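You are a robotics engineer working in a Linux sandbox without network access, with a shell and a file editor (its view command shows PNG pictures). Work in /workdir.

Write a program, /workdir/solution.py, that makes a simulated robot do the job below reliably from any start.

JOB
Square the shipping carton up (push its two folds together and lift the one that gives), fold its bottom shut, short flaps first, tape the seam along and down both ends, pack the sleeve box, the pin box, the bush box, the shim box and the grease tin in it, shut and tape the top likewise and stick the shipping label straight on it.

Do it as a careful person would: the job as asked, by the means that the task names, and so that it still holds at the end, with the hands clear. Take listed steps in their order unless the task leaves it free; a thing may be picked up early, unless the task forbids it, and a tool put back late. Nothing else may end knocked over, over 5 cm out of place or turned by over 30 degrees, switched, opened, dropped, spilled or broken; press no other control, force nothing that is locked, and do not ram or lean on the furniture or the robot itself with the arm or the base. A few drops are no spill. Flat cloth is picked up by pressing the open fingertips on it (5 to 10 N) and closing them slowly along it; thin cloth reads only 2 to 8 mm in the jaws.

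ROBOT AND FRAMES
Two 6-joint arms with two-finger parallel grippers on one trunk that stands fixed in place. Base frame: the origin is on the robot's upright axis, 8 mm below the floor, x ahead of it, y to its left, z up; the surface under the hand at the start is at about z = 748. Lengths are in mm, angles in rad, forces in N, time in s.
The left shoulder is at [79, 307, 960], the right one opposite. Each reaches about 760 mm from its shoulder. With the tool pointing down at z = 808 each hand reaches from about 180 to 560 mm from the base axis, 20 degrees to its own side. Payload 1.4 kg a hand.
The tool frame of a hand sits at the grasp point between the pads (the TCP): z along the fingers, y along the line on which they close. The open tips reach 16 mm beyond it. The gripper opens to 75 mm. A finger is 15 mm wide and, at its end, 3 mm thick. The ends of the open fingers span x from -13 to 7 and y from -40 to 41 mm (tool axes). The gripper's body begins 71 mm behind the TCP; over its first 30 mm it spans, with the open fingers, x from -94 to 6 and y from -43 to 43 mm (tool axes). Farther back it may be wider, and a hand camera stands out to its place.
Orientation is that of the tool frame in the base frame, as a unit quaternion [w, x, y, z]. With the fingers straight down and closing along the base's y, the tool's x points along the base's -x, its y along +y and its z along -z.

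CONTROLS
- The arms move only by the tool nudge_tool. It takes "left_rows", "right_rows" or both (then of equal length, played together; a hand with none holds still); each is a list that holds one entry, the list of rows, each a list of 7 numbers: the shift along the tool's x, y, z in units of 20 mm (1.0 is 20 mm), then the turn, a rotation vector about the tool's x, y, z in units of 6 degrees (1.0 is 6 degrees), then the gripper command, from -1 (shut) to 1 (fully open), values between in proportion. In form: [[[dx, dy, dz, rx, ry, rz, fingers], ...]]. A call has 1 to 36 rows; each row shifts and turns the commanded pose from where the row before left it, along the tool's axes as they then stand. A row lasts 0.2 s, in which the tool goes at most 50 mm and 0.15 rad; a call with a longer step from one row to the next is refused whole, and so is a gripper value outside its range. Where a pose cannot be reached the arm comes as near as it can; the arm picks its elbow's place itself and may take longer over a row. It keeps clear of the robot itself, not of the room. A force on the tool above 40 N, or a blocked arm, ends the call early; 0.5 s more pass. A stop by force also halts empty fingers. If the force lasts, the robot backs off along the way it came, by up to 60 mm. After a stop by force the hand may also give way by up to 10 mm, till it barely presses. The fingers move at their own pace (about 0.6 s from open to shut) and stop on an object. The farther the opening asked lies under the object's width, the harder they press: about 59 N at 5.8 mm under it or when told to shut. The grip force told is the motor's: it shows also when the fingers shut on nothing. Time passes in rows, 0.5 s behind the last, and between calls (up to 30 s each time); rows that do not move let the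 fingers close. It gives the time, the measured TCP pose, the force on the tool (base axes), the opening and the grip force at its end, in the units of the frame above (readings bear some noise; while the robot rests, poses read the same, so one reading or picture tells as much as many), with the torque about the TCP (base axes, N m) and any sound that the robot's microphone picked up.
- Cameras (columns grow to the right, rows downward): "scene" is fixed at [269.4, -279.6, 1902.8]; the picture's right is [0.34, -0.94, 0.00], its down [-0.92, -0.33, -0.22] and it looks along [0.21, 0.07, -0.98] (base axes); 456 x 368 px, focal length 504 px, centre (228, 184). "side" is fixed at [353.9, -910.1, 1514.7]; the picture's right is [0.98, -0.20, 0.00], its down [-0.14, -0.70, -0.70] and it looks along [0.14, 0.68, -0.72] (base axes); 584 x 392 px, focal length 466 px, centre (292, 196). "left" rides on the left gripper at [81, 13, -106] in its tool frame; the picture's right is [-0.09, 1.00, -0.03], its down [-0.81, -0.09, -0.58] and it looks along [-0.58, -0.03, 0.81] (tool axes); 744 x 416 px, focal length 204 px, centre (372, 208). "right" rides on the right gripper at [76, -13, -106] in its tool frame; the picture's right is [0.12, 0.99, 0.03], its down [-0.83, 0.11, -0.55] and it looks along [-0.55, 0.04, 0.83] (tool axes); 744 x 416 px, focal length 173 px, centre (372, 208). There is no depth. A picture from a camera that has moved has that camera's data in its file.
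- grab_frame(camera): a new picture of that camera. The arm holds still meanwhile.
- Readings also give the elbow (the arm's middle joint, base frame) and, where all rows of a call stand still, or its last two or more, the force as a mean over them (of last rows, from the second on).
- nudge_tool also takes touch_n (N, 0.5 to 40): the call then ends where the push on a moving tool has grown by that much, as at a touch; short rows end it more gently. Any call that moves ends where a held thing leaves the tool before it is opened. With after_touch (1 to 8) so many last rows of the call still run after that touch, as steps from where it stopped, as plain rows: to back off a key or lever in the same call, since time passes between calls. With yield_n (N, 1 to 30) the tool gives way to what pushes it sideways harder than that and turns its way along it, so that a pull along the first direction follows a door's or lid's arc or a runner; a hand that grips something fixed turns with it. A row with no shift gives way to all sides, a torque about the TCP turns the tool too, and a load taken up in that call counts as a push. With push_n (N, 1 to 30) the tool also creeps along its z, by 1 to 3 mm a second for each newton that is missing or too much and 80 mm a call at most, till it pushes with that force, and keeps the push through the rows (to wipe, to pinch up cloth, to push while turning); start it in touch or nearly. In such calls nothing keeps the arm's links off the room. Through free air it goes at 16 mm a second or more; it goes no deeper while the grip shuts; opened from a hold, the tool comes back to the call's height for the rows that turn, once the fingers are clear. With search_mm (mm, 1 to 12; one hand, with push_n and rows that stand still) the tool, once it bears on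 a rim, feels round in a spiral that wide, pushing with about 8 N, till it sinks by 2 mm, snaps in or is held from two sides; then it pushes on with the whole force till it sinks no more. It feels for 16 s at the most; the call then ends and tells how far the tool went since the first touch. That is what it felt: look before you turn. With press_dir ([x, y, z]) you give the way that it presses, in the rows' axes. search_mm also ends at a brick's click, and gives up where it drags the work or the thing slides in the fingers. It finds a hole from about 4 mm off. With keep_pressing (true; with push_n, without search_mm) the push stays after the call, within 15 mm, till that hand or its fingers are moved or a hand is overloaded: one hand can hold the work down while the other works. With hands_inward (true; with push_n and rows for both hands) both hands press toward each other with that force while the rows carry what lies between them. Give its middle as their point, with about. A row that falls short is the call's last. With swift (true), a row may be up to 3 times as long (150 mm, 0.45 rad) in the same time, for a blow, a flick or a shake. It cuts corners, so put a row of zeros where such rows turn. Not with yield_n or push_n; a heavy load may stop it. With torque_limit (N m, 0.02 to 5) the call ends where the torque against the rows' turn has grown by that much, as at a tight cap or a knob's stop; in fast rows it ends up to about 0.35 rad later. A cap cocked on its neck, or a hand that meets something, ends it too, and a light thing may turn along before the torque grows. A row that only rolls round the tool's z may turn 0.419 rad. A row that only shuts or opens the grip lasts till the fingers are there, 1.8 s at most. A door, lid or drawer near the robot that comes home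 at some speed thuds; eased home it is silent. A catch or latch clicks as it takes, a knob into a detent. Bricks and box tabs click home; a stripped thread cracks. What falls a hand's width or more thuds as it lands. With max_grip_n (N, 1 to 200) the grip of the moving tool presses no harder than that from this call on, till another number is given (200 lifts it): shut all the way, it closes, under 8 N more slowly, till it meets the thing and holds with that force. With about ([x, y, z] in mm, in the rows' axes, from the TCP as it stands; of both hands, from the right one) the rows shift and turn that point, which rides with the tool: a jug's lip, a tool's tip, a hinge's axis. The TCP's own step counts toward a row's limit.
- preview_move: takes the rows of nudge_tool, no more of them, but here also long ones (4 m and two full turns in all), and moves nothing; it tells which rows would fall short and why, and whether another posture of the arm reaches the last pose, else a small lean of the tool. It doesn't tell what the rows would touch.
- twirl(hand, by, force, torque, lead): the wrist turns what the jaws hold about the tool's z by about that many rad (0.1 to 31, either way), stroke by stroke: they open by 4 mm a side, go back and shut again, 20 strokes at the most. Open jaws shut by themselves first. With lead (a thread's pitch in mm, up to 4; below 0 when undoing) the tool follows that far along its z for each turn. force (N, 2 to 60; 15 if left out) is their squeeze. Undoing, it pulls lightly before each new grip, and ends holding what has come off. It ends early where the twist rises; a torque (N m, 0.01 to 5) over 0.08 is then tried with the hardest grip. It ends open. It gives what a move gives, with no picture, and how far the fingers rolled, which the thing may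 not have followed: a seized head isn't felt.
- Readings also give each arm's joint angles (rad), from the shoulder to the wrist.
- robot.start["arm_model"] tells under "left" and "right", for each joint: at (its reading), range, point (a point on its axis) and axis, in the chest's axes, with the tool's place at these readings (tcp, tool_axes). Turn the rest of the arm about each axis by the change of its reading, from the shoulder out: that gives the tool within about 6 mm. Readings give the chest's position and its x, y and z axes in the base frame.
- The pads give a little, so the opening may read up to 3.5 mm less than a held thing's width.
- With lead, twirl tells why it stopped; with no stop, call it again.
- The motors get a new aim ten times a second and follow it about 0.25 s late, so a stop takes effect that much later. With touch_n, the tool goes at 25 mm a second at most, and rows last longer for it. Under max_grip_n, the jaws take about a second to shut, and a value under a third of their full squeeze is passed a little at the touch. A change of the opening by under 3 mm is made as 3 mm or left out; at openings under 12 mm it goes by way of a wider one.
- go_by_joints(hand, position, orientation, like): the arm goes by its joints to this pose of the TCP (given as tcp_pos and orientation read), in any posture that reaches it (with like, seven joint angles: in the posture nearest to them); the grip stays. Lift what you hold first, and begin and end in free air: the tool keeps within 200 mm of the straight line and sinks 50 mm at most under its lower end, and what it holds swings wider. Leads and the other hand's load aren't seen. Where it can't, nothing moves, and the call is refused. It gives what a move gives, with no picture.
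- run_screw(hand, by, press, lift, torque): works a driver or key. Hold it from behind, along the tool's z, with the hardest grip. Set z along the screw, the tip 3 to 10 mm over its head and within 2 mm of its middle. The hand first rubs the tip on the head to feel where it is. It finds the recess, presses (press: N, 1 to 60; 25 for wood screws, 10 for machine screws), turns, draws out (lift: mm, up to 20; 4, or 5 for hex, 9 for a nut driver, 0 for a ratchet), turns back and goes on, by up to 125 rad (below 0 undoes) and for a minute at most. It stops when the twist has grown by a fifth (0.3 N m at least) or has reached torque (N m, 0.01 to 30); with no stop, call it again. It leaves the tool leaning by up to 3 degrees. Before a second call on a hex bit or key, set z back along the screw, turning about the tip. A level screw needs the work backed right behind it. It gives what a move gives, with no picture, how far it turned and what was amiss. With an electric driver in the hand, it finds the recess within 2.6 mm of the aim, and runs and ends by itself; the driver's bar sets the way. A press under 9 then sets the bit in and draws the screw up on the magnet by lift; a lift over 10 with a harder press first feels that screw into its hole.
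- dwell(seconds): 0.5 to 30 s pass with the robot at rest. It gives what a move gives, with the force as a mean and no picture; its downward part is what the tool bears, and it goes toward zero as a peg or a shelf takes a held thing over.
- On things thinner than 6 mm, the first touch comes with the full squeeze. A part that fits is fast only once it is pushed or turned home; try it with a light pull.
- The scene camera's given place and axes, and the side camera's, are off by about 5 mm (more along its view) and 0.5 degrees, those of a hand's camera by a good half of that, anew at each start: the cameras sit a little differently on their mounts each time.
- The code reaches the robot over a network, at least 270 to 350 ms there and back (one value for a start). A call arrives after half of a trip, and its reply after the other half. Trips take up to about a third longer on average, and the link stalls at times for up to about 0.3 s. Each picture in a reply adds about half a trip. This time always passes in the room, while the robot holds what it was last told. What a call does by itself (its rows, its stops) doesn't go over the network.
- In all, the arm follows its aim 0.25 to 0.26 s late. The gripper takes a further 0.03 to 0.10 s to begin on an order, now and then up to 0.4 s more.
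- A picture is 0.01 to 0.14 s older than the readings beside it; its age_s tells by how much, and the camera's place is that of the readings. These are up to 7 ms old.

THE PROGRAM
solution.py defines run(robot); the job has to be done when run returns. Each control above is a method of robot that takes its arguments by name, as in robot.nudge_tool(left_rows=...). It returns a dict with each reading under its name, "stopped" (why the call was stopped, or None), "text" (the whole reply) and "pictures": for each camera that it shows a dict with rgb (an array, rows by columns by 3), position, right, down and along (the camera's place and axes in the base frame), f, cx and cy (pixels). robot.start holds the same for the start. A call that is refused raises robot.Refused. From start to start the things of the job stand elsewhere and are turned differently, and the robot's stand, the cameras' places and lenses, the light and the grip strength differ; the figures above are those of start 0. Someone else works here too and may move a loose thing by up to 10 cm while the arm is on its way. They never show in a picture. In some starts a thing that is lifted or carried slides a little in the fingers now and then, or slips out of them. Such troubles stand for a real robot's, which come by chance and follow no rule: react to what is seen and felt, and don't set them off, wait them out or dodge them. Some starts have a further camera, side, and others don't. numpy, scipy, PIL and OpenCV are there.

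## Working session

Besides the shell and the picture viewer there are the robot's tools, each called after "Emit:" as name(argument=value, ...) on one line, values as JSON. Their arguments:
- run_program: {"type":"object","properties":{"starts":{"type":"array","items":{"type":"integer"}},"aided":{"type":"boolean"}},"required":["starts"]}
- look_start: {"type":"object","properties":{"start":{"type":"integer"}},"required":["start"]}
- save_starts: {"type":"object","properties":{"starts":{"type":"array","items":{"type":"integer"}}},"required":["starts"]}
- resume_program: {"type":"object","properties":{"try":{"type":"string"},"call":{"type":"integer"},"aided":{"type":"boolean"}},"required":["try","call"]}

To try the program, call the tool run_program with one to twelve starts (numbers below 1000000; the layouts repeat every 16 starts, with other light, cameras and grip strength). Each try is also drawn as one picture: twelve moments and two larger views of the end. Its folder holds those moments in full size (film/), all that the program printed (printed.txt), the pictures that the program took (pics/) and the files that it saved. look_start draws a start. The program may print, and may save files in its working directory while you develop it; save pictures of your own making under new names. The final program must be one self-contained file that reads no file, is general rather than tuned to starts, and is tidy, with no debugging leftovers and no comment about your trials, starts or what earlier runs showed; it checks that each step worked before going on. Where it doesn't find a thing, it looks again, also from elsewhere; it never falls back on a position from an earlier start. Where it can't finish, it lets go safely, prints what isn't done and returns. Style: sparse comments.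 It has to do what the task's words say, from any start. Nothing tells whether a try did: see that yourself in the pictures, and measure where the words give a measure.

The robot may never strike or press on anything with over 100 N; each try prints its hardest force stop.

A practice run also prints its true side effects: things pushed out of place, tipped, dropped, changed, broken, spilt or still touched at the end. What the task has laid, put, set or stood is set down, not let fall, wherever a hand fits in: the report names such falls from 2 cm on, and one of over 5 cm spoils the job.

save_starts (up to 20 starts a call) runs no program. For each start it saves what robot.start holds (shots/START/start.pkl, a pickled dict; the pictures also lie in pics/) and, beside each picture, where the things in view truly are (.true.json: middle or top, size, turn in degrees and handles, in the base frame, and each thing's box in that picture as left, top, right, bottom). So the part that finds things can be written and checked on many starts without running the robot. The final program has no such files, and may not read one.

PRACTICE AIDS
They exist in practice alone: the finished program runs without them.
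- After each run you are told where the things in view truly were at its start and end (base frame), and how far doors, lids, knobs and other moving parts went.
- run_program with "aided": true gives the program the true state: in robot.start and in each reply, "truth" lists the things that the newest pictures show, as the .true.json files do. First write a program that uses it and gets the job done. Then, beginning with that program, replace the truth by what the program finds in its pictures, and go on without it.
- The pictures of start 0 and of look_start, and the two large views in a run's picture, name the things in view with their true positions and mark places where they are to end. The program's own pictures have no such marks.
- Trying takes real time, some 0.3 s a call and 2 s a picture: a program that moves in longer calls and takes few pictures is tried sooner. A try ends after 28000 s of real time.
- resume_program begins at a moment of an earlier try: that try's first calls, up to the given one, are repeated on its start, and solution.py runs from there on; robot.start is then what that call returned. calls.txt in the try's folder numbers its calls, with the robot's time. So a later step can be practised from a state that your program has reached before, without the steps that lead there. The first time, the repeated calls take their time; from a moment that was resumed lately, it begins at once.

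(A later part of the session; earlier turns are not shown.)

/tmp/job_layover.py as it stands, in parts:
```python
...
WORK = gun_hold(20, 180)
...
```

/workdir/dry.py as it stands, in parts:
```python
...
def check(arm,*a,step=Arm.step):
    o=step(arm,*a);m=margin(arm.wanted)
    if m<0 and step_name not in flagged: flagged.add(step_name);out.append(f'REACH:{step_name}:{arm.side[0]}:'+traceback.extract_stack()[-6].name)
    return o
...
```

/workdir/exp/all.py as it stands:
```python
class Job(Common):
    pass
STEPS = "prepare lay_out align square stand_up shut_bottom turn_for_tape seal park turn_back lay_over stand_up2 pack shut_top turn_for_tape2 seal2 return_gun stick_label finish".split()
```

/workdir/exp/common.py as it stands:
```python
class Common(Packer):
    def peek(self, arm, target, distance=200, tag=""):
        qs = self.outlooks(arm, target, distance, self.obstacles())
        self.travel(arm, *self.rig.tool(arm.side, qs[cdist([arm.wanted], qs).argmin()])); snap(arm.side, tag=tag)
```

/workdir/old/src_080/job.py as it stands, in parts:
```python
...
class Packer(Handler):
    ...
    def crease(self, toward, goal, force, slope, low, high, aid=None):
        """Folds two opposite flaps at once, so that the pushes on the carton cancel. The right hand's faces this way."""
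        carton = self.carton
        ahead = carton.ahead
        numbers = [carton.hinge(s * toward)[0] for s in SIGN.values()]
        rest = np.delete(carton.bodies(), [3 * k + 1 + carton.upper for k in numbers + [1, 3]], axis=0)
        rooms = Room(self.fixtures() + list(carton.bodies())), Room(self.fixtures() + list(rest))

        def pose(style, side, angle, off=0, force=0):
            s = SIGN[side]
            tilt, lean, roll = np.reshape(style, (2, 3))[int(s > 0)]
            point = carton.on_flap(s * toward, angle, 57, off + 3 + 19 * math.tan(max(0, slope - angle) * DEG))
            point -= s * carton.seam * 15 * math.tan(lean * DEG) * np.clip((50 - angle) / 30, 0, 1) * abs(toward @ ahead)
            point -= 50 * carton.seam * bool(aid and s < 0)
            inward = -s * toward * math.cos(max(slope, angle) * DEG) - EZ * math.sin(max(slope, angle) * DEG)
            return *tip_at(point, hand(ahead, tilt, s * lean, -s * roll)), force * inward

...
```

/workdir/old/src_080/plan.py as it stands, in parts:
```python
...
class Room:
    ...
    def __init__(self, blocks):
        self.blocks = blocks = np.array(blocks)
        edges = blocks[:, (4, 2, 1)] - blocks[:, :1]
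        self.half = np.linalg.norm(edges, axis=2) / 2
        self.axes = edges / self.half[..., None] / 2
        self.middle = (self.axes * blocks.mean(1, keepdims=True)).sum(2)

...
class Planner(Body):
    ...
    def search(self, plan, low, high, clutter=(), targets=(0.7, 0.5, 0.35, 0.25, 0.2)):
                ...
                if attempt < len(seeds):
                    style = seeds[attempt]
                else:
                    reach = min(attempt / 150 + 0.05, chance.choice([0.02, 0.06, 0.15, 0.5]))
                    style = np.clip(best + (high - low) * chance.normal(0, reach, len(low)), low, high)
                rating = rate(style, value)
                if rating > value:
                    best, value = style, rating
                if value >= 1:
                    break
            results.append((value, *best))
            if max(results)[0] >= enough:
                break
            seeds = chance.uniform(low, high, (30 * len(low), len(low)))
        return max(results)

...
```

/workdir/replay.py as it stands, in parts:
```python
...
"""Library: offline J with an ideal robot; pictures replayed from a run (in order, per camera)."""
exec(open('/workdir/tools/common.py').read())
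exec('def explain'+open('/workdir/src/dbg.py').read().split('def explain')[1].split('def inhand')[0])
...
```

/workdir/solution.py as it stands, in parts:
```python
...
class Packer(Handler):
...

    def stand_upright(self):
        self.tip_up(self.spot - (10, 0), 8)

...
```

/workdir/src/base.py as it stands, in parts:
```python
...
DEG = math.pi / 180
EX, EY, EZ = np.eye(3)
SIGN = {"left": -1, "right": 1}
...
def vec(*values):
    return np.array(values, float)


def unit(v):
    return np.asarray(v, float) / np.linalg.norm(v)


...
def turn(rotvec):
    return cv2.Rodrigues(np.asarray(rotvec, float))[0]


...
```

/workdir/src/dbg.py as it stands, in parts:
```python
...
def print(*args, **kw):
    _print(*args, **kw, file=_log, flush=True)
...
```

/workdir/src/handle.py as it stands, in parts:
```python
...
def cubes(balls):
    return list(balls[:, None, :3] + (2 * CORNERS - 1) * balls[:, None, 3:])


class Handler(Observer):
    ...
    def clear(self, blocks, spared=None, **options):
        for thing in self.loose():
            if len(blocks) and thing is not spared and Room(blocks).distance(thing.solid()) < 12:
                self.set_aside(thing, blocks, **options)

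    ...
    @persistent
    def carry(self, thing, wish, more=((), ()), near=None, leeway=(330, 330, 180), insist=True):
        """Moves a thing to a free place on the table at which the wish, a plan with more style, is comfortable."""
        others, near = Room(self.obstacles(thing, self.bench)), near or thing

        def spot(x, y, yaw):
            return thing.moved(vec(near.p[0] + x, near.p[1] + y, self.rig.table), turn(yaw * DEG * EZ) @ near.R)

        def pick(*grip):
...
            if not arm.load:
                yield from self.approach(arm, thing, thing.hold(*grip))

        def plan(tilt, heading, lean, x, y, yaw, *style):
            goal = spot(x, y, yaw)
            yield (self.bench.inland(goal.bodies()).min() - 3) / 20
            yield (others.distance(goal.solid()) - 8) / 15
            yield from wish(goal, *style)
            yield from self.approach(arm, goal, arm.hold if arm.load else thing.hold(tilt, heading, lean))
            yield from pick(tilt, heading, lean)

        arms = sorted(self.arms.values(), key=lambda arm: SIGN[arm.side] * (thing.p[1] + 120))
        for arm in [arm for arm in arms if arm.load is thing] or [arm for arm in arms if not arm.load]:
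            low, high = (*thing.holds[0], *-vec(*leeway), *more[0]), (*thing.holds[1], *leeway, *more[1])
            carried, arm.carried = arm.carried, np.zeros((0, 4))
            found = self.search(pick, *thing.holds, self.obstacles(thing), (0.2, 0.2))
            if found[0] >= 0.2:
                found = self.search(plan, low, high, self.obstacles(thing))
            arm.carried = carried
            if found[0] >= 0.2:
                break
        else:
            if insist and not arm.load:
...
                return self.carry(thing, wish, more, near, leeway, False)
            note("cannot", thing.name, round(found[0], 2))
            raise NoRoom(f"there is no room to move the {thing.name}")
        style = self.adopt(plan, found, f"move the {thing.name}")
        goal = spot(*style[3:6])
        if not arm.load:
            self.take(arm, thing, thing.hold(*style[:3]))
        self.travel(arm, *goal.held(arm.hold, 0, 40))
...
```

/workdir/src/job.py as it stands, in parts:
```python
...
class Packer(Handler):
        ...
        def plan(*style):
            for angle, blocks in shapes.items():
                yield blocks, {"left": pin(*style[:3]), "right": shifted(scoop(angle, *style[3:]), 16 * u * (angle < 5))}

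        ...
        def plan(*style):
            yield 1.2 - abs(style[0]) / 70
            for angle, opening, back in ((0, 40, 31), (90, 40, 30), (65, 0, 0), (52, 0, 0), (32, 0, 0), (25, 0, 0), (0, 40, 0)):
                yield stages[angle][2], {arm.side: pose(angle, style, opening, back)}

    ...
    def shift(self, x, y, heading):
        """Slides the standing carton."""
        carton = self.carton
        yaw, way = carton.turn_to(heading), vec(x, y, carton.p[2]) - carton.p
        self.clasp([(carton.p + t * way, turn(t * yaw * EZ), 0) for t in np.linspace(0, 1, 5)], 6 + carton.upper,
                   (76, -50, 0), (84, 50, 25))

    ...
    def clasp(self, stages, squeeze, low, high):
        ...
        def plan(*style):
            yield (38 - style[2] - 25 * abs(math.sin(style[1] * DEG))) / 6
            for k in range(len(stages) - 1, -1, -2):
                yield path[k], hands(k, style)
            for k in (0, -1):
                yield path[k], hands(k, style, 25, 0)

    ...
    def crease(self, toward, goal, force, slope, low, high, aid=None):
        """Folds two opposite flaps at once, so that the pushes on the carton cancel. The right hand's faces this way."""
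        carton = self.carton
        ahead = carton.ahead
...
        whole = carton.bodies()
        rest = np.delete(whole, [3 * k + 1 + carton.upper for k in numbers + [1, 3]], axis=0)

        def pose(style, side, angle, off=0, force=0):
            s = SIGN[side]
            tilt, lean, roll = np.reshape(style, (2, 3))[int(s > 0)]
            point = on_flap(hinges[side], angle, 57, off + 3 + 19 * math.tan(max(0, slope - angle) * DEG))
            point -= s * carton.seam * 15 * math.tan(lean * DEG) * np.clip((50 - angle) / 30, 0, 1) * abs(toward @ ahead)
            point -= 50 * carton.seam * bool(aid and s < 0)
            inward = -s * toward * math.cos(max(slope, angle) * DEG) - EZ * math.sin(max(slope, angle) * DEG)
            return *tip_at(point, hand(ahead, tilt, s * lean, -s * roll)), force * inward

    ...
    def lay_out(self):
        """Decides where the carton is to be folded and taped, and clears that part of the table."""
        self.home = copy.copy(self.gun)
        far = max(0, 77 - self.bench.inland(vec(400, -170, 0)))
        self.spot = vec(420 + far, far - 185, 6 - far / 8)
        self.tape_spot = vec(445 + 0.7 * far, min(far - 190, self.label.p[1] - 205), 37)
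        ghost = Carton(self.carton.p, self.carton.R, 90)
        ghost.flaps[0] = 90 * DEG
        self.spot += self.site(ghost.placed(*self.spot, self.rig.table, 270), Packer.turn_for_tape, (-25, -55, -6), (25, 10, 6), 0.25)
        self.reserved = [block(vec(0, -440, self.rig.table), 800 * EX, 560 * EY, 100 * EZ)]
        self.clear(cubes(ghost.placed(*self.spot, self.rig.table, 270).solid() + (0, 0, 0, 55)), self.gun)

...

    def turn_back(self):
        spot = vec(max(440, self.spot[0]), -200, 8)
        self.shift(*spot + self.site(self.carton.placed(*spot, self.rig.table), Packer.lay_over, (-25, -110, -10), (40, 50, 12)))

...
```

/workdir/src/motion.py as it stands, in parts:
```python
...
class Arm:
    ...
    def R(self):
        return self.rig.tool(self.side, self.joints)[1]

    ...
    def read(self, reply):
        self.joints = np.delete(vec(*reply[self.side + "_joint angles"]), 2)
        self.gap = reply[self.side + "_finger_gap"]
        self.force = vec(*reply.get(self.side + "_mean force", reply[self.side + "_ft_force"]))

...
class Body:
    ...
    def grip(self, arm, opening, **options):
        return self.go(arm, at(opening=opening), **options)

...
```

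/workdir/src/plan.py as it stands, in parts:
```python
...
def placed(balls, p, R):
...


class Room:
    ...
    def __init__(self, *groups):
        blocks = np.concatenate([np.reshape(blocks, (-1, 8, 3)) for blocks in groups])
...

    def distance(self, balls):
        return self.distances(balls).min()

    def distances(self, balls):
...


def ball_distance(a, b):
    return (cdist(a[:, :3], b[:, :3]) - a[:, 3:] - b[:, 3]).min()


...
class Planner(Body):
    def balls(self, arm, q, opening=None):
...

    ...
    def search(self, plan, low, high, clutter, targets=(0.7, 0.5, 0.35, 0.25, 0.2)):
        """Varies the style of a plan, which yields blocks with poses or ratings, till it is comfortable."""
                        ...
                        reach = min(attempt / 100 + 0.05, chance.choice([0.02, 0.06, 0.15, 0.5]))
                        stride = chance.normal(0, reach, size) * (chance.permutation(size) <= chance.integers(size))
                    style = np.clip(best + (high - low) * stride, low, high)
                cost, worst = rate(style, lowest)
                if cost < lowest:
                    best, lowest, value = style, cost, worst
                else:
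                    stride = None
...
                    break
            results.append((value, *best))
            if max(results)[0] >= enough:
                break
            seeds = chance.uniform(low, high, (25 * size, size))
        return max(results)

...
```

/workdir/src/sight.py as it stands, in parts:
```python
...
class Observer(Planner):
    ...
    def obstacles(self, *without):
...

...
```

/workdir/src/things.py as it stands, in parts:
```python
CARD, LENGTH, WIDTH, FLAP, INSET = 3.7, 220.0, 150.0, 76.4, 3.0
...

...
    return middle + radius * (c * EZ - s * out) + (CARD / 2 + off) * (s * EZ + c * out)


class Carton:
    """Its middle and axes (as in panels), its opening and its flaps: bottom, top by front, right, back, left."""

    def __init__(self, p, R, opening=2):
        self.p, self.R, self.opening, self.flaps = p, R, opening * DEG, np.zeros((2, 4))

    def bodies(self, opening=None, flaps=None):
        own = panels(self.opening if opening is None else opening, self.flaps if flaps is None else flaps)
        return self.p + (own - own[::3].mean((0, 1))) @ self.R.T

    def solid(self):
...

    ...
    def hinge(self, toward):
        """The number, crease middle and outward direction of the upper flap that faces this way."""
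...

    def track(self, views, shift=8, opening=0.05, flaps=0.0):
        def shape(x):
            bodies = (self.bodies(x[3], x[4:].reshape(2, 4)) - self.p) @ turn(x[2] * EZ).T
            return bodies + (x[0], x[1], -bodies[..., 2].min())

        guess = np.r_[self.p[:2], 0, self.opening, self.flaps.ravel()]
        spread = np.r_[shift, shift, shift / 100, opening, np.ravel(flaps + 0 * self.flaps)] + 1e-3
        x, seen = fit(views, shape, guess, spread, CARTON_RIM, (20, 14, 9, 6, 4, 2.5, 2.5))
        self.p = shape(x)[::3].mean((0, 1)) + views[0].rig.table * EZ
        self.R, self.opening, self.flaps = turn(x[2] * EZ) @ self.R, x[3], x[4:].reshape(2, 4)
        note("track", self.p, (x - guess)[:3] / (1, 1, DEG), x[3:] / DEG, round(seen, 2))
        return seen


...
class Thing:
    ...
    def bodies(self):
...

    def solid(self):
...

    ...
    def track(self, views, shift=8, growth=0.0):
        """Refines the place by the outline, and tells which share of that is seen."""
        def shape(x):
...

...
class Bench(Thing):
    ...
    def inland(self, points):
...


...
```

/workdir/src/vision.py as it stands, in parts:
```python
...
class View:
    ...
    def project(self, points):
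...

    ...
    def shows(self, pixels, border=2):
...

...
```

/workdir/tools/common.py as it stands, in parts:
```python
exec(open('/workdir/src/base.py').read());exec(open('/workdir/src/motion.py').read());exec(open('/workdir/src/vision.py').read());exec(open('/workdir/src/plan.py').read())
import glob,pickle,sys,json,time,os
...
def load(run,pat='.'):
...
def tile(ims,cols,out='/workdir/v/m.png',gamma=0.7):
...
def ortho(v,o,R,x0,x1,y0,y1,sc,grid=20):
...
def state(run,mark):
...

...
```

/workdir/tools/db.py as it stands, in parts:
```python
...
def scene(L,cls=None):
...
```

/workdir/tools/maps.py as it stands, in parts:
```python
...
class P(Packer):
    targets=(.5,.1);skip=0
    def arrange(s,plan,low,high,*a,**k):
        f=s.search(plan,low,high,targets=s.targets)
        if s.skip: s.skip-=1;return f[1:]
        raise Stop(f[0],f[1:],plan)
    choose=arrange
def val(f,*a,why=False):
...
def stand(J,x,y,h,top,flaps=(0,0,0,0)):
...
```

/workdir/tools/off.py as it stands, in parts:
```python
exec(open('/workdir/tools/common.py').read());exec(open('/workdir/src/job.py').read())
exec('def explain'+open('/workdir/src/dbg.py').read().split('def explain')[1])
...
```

```bash
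cd /workdir && python3 - <<'EOF'
p='src/plan.py';s=open(p).read()
a=s.index('        edges = blocks[:, (4, 2, 1)]');b=s.index('def ball_distance')
s=s[:a]+'''        edges = (blocks[:, (4, 2, 1)] - blocks[:, :1]).swapaxes(0, 1)
        self.half = np.linalg.norm(edges, axis=2, keepdims=True) / 2
        self.axes = edges / self.half / 2
        self.middle = (self.axes * blocks[:, 0]).sum(2, keepdims=True) + self.half

    def distance(self, balls):
        return self.distances(balls).min()

    def distances(self, balls):
        beyond = np.abs(self.axes @ balls[:, :3].T - self.middle) - self.half
        return (np.sqrt((np.maximum(beyond, 0) ** 2).sum(0)) + np.minimum(beyond.max(0), 0)).min(0) - balls[:, 3]


'''+s[b:]
s=s.replace("if value >= 1:","if value >= 0.9:")
open(p,'w').write(s)
p='src/handle.py';s=open(p).read()
s=s.replace("yield 0.8 - 0.5 * abs(grip[2]) / thing.holds[1][2]","yield 0.92 - 0.65 * math.sqrt(abs(grip[2]) / thing.holds[1][2])")
open(p,'w').write(s)
p='src/things.py';s=open(p).read()
a=s.index('    def on_flap');b=s.index('    def track(self, views, shift=8, opening')
s=s[:a]+s[b:]
s=s.replace('''class Carton:''','''def on_flap(hinge, angle, radius, off):
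    (_, middle, out), c, s = hinge, math.cos(angle * DEG), math.sin(angle * DEG)
    return middle + radius * (c * EZ - s * out) + (CARD / 2 + off) * (s * EZ + c * out)


class Carton:''')
open(p,'w').write(s)
p='src/job.py';s=open(p).read()
s=s.replace('''        numbers = [carton.hinge(s * toward)[0] for s in SIGN.values()]
''','''        hinges = {side: carton.hinge(s * toward) for side, s in SIGN.items()}
        numbers = [hinge[0] for hinge in hinges.values()]
''').replace("carton.on_flap(s * toward, angle","on_flap(hinges[side], angle")
open(p,'w').write(s)
EOF
(nohup ./dryall > /tmp/o0 2>&1 &); sleep 500; cat /tmp/o0
```

```text
0 site[-23.6 -45.2  -0.8]0.29 GR SL2 TA squ sta fol2 fol6 mov TA tap TA mov mov sta pac3 tak2 pac1 pac7 GR pac BU pac SH fol fol3 hol3 mov2 tap cannottape gun-2.36 TA TA sti 404c 1113s cpu59
1 BU site[39.7  0.2  0. ]0.72 sli TA squ sta fol6 fol mov tap TA site[  5.1 -51.4   0.3]0.7 mov mov sta pac3 SL pac0 PI pac6 pac BU pac SH fol fol hol3 mov2 tap TA sti 392c 1103s cpu52
2 site[  4.3 -25.1   6. ]0.29 squ sta fol3 fol6 mov tap TA mov mov sta pac2 pac2 PI3 pac6 GR pac BU pac SH fol fol1 hol3 mov2 tap TA sti 365c 1018s cpu53
3 site[-25.  -23.7  -6. ]0.29 SL squ sta fol4 fol mov TA tap TA mov mov sta pac3 SL4 tak4 pac0 pac6 tak3 pac BU pac6 SH fol fol hol3 mov2 tap TA2 sti3 373c 1047s cpu49
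4 SH GR SL squ sta fol6 fol7 mov TA tap2 TA mov mov sta pac3 SL pac0 PI pac6 GR5 pac6 BU pac SH fol fol hol1 mov2 tap6 cannottape gun-0.85 TA TA sti 430c 1170s cpu62
5 site[ -7.8 -26.5   5.2]0.28 site[68.6  1.4  0. ]0.66 sli TA squ sta fol3 fol6 mov TA tap TA site[  5.7 -46.3  -0.1]0.71 mov mov sta pac3 SL pac2 tak4 pac GR pac BU pac SH fol fol1 hol3 mov2 tap cannottape gun-2.29 TA TA sti 401c 1113s cpu61
6 site[ -4.1 -24.7   6. ]0.29 squ6 sta fol3 fol6 mov TA tap6 TA mov mov sta pac3 SL pac1 PI pac7 GR pac BU pac SH fol fol1 hol2 mov2 tap cannottape gun-2.49 TA TA sti 395c 1092s cpu57
7 site[24.  -5.6  5.3]0.28 TA squ6 sta fol4 fol6 mov TA tap TA mov mov sta pac3 pac1 PI pac6 pac BU pac6 fol fol2 hol2 mov2 tap5 cannottape gun-2.6 TA TA sti 367c 1029s cpu57
8 SL2 BU squ sta fol6 fol mov TA tap1 TA mov mov sta pac3 cannotsleeve box-18.86 FAIL pack: there is no room to move the sleeve box 175c 509s cpu28
9 site[ -1.4 -55.    5.9]0.29 GR site[-66.5  49.3   0. ]0.63 SL sli TA squ sta fol0 FAIL shut_bottom: there is no room to fold the flaps 62c 173s cpu19
10 site[ -4.7 -55.    5.9]0.29 GR BU TA squ6 sta fol0 FAIL shut_bottom: there is no room to fold the flaps 56c 157s cpu17
11 site[22.7  9.7 -1.7]0.28 GR SL PI squ sta fol5 fol7 mov TA4 tap TA REACH:park:r:repeat mov mov sta pac3 SL pac0 PI pac6 GR pac BU pac SH fol fol hol3 mov2 tap6 cannottape gun-3.19 TA TA sti 432c 1195s cpu48
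12 site[-25.  -33.3  -0.2]0.29 SL GR2 squ5 sta fol4 fol mov TA tap TA REACH:park:r:repeat mov mov sta pac3 SL pac1 pac GR pac BU pac SH fol fol5 hol3 mov2 tap cannottape gun0.05 TA TA sti 406c 1120s cpu51
13 PI BU site[115.2  63.3   0. ]0.54 sli squ4 sta fol6 fol mov TA tap TA site[ 20.2 -63.2   3.2]0.66 mov SH mov sta6 pac3 pac0 PI pac7 GR pac BU pac SH fol fol hol3 mov2 tap5 cannottape gun-0.59 TA TA sti 424c 1183s cpu52
14 site[13.6 -9.4  6. ]0.29 BU GR squ sta fol4 fol6 mov TA tap TA mov mov sta pac3 pac2 PI pac GR pac BU pac SH fol fol2 hol3 mov2 tap5 TA REACH:return_gun:r:repeat sti 397c 1100s cpu44
15 site[-14.9 -46.1  -3.3]0.29 SL squ sta fol2 fol mov TA tap TA site[ -1.  -38.5   0.7]0.72 mov GR PI mov sta pac3 SL pac1 PI pac GR pac BU pac SH fol fol6 hol3 mov2 tap TA sti 419c 1145s cpu52
```

```bash
cd /workdir && sed -i 's/f=s.search(plan,low,high,targets=s.targets)/f=s.search(plan,low,high,s.fixtures(),s.targets)/; s/^    choose=arrange/    def fixtures(s): return list(s.bench.bodies())/' tools/maps.py && cat > /tmp/a.py <<'EOF'
exec(open('/workdir/tools/maps.py').read())
J=scene(6,P);J.standing=[J.carton,J.bench];J.bench.p[0]-=100;J.rig.state[-1]=J.bench.p[2]=740
if sys.argv[1]=='0':
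  stand(J,420,-185,6,1,(51,88,51,88));c=J.carton
  for spin in (-90,-60,-35,0,35,60,90):
    way=vec(25,-5,0)
    v=val(J.clasp,[(c.p+t*way,turn(t*31*DEG*EZ),0) for t in np.linspace(0,1,5)],7,(75,spin,-10),(84,spin,27),why=True);print(round(v[0],2),v[1],v[2][:110])
else:
  g=J.gun;r=J.right;r.load=g;r.hold=WORK;r.carried=placed(g.balls,-WORK[0]@WORK[1],WORK[1].T);r.burden=(4.1,(g.shape[2].mean(0)-WORK[0])@WORK[1])
  for x,y in ((445,-190),(445,-250),(475,-145),(475,-200),(475,-240)):
    for h in (37,44):
      stand(J,x,y,h,0,(51,88,51,88));v=val(J.tape,why=True);print(x,y,h,round(v[0],2),v[1].round(),v[2][:60],flush=True)
EOF
export OMP_NUM_THREADS=1; python3 /tmp/a.py 0 > /tmp/o0 & python3 /tmp/a.py 1 > /tmp/o1; wait; cat /tmp/o0 /tmp/o1
```

```text
-1.32 [ 75.  -90.   16.6  58.1  40.2  50.    0.6] -1.94 5l strain | -1.32 1l strain | -1.25 5r strain
-0.12 [ 75.  -60.   15.1  38.2  36.8  24.8   0.1] -0.24 5l strain | -0.12 5l J4 | 0.06 1l strain
0.25 [ 75.  -35.   22.2  55.2  35.3  22.9   0.4] 0.25 0 value | 0.32 1l ball[88, 14, -120]@[270, 15, 765] | 0.32 2l ball[88, 14, -120]@[319, 57, 765]
0.6 [75.   0.  27.  56.8 38.3 22.4  0.6] 0.60 1l ball[88, -14, -120]@[272, 17, 769] | 0.60 2l ball[88, -14, -120]@[321, 58, 769] | 0.60 3l ball[88, -14
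-0.51 [75.  35.  22.4 52.3 37.  20.9  0.4] -0.51 5l stand | 0.20 0 value | 0.21 1l stand
-1.31 [76.1 60.  18.9 25.9 44.4 35.   0.4] -1.31 5l stand | -1.04 5r strain | -0.92 2l strain
-2.29 [75.  90.  21.8  9.9 33.8 39.3  0.5] -3.01 5r strain | -2.71 4l strain | -2.29 2l strain
445 -190 37 0.88 [ 65.   6.  62.  50.  50. -40.  68. -40.] 0.88 1 cmd | 1.13 3 cmd | 1.17 2 cmd
445 -190 44 0.9 [ 65.  -2.  45.   8.  47. -31.  58. -40.] 0.90 3 arms | 0.96 0 arms | 1.19 1 arms
445 -250 37 1.0 [ 37.  11.  54.  25.  47. -33.  68. -40.] 1.26 1 cmd | 1.28 0 arms | 1.33 8l J3
445 -250 44 1.0 [ 65. -18.  47.  50.  46. -37.  58. -40.] 0.98 3 cmd | 1.03 0r J3 | 1.17 7l J3
475 -145 37 -0.25 [ 65.  14.  61.  50.  50. -39.  68. -40.] -0.25 1 cmd | 0.01 1 arms | 0.08 2 cmd
475 -145 44 1.0 [ 20.  19.  60.  50.  50. -38.  68. -40.] 0.71 3 cmd | 1.30 1 cmd | 1.51 2 cmd
475 -200 37 0.71 [ 54.  10.  56.  50.  50. -41.  68. -40.] 0.71 1 cmd | 0.73 8l J3 | 0.89 1 arms
475 -200 44 0.91 [ 64.  -5.  42.   2.  43. -31.  67. -40.] 0.91 0 arms | 0.98 7l J3 | 1.02 3 arms
475 -240 37 0.94 [ 19.   7.  60.  50.  50. -33.  66. -40.] 0.94 0 cmd | 1.04 8l J3 | 1.05 1 cmd
475 -240 44 1.0 [ 45.   5.  52.  50.  50. -26.  68. -31.] 1.00 7l J3 | 1.13 0 arms | 1.15 3 arms
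```

```bash
cd /workdir && python3 - <<'EOF'
p='src/job.py';s=open(p).read()
s=s.replace("(76, -50, 0), (84, 50, 25))","(75, 0, 5), (80, 0, 27))").replace('''            yield (38 - style[2] - 25 * abs(math.sin(style[1] * DEG))) / 6
''','')
s=s.replace("vec(445 + 0.7 * far, min(far - 190, self.label.p[1] - 205), 37)","vec(452 + far / 2, min(-215, self.label.p[1] - 205), 40)")
open(p,'w').write(s)
s=open('dry.py').read().replace("+traceback.extract_stack()[-6].name)","+traceback.extract_stack()[-5].name+np.array2string(arm.wanted,precision=2))");open('dry.py','w').write(s)
EOF
export OMP_NUM_THREADS=1; ./dry.py 8 -v > /tmp/o0 & ./dry.py 12 --to=park > /tmp/o1; wait; grep sleeve /tmp/o0 | cut -c1-220; cat /tmp/o1
```

```text
move the sleeve box [  19.9 -107.6  -13.2 -121.5  330.   -99.8] 0.29 0.29 5 value | 0.50 6l J3 | 0.91 7l J3
pack the sleeve box [22.3  0.5  0.   0. ] 0.37 0.37 5r ball[-85, 34, -81]@[408, -70, 886] | 0.37 4r ball[88, 14, -120]@[437, -243, 897] | 0.59 3r ball[88, 14, -120]@[437, -243, 927]
8 SL2 BU squ sta fol6 fol mov TA tap TA mov mov sta pac3 cannotsleeve box-18.86 FAIL pack: there is no room to move the sleeve box 175c 508s cpu23
12 SL BU GR2 squ5 sta fol5 fol mov TA tap TA 152c 428s cpu12
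```

View /tmp/dry/8_end.png

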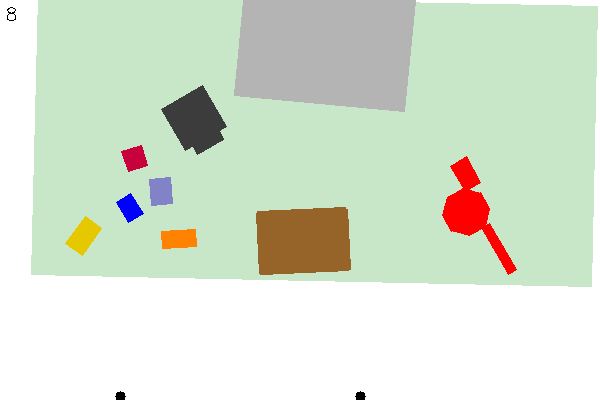

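```bash
cd /workdir && python3 - <<'EOF'
p='src/handle.py';s=open(p).read()
s=s.replace("leeway=(330, 330, 180)","leeway=(300, 480, 180)")
s=s.replace('''            yield (self.bench.inland(goal.bodies()).min() - 3) / 20
''','''            yield 1.05 - math.hypot(x, y) / 1000
            yield (self.bench.inland(goal.bodies()).min() - 3) / 20
''')
s=s.replace("self.clear(cubes(thing.solid() + (0, 0, 0, 25)), thing, insist=False)","self.clear(self.reserved if reached else cubes(thing.solid() + (0, 0, 0, 25)), thing, insist=False)")
s=s.replace('''            if found[0] >= 0.2:
                found = self.search(plan, low, high, self.obstacles(thing))
''','''            if found[0] >= 0.2:
                reached, found = True, self.search(plan, low, high, self.obstacles(thing))
''').replace("arms = sorted(self.arms.values(), key=lambda arm: SIGN[arm.side] * (thing.p[1] + 120))","arms, reached = sorted(self.arms.values(), key=lambda arm: SIGN[arm.side] * (thing.p[1] + 120)), False")
open(p,'w').write(s)
EOF
./lg 80 | grep "^(\|^on \|^over\|^top \|^off \|^cut\|^1[012][0-9] \[.*in \[.*\] tilt 90 \[" | sed 's/ in \[.*tilt 90//; s/heard: //' | tr '\n' ';' | sed 's/  */ /g; s/;on/\n\non/'
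```

```text
on [-121.1 -63.7 0.7] [];(-126, -10) [-119.5 -11.8 -1.1] ['rip'];over [-78.2 20.6 3.2] ['rip'];top [-78. 10.3 0.9] ['rip'];(-80, 12) [-77.6 10.4 1.1] [];(-45, 12) [-56.2 10.2 -0.7] ['rip'];(0, 12) [-0.2 10.3 -1. ] ['rip, rip, rip'];(50, 12) [48.3 9.4 -2.7] ['rip, rip, rip'];(88, 12) [88.3 9.7 -1.4] ['rip, rip'];105 [105. 10.3 -0.4] ['rip'];112 [123.7 -8.2 -0.7] [];119 [130.5 -9.3 -0.4] [];126 [137.6 -4.2 2.2] [];off [134.1 -12.4 -0.4] [];(126, -12) [121.5 -12. 1.9] ['rip'];(126, -40) [122.4 -35.6 4.6] ['rip'];(126, -66) [121.9 -63. 0.9] ['rip'];cut [241.1 -64.1 -1.3] ['snap']

on [-121.7 -61. -1.8] ['rip'];(-126, -10) [-120.9 -15.7 -1.8] ['rip, snap, rip, rip'];over [-80.2 22.5 1.5] [];top [-81.4 12.3 -1.5] ['rip'];(-80, 12) [-82. 11.7 -0.9] [];(-45, 12) [-52.9 12.8 -0.5] ['rip'];(0, 12) [ 0.5 12.6 -1.3] ['rip, rip'];(50, 12) [50.5 11.5 -3.2] ['rip, rip, rip'];(88, 12) [85.8 11.7 -3.8] ['rip, rip'];105 [103.3 12.2 -2.3] ['rip'];112 [125.5 -5.1 0.6] [];119 [130.7 -13. -2. ] [];126 [133.6 -18.7 -4.7] [];off [135.1 -10.6 2.5] [];(126, -12) [119.6 -10.6 -3. ] ['rip'];(126, -40) [119.6 -35.5 0.3] ['rip'];(126, -66) [119.5 -63.6 0.5] ['rip, snap, rip'];cut [242.6 -66.8 2.8] ['snap'];
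```

```bash
cd /workdir && cat > /tmp/a.py <<'EOF'
exec(open('/workdir/tools/common.py').read())
ims=[]
for mark,lo,hi in (('park',205,219),('turn_back',220,236),('stand_upright',255,272),('return_gun',680,722)):
    n,T,J=state(80,mark);c=J.carton
    vs=[v for v in load(80,'^0(2|6[89]|7)') if lo<=int(v.file[:4])<=hi and v.name in SIGN]
    for s in (-1,1):
        o=c.p+s*113.7*c.seam;R=np.column_stack([s*c.ahead,EZ,s*c.seam])
        v=max(vs,key=lambda v:unit(v.p-o)@R[:,2]*v.shows(v.project(o)))
        im=ortho(v,o,R,-85,85,-65,65,1.6,25);cv2.putText(im,f'{mark} {s} {unit(v.p-o)@R[:,2]:.1f}',(3,12),0,.4,(255,255,255));ims.append(im)
tile(ims,4)
EOF
python3 /tmp/a.py
```

```text
(no output)
```

View /workdir/v/m.png

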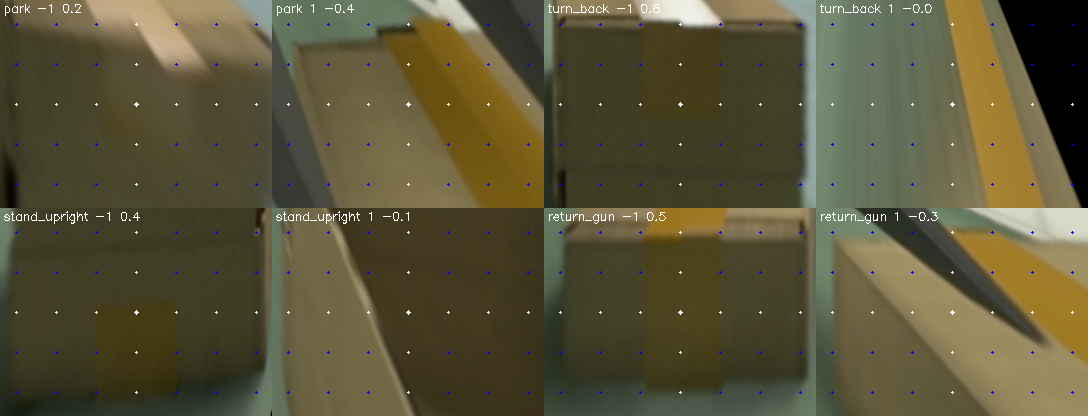

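```bash
cd /workdir && wc -l src/*.py exp/all.py exp/common.py
```

```text
  127 src/base.py
  115 src/dbg.py
  202 src/handle.py
  511 src/job.py
  204 src/motion.py
  227 src/plan.py
  117 src/sight.py
  234 src/things.py
  249 src/vision.py
    3 exp/all.py
    4 exp/common.py
 1993 total
```

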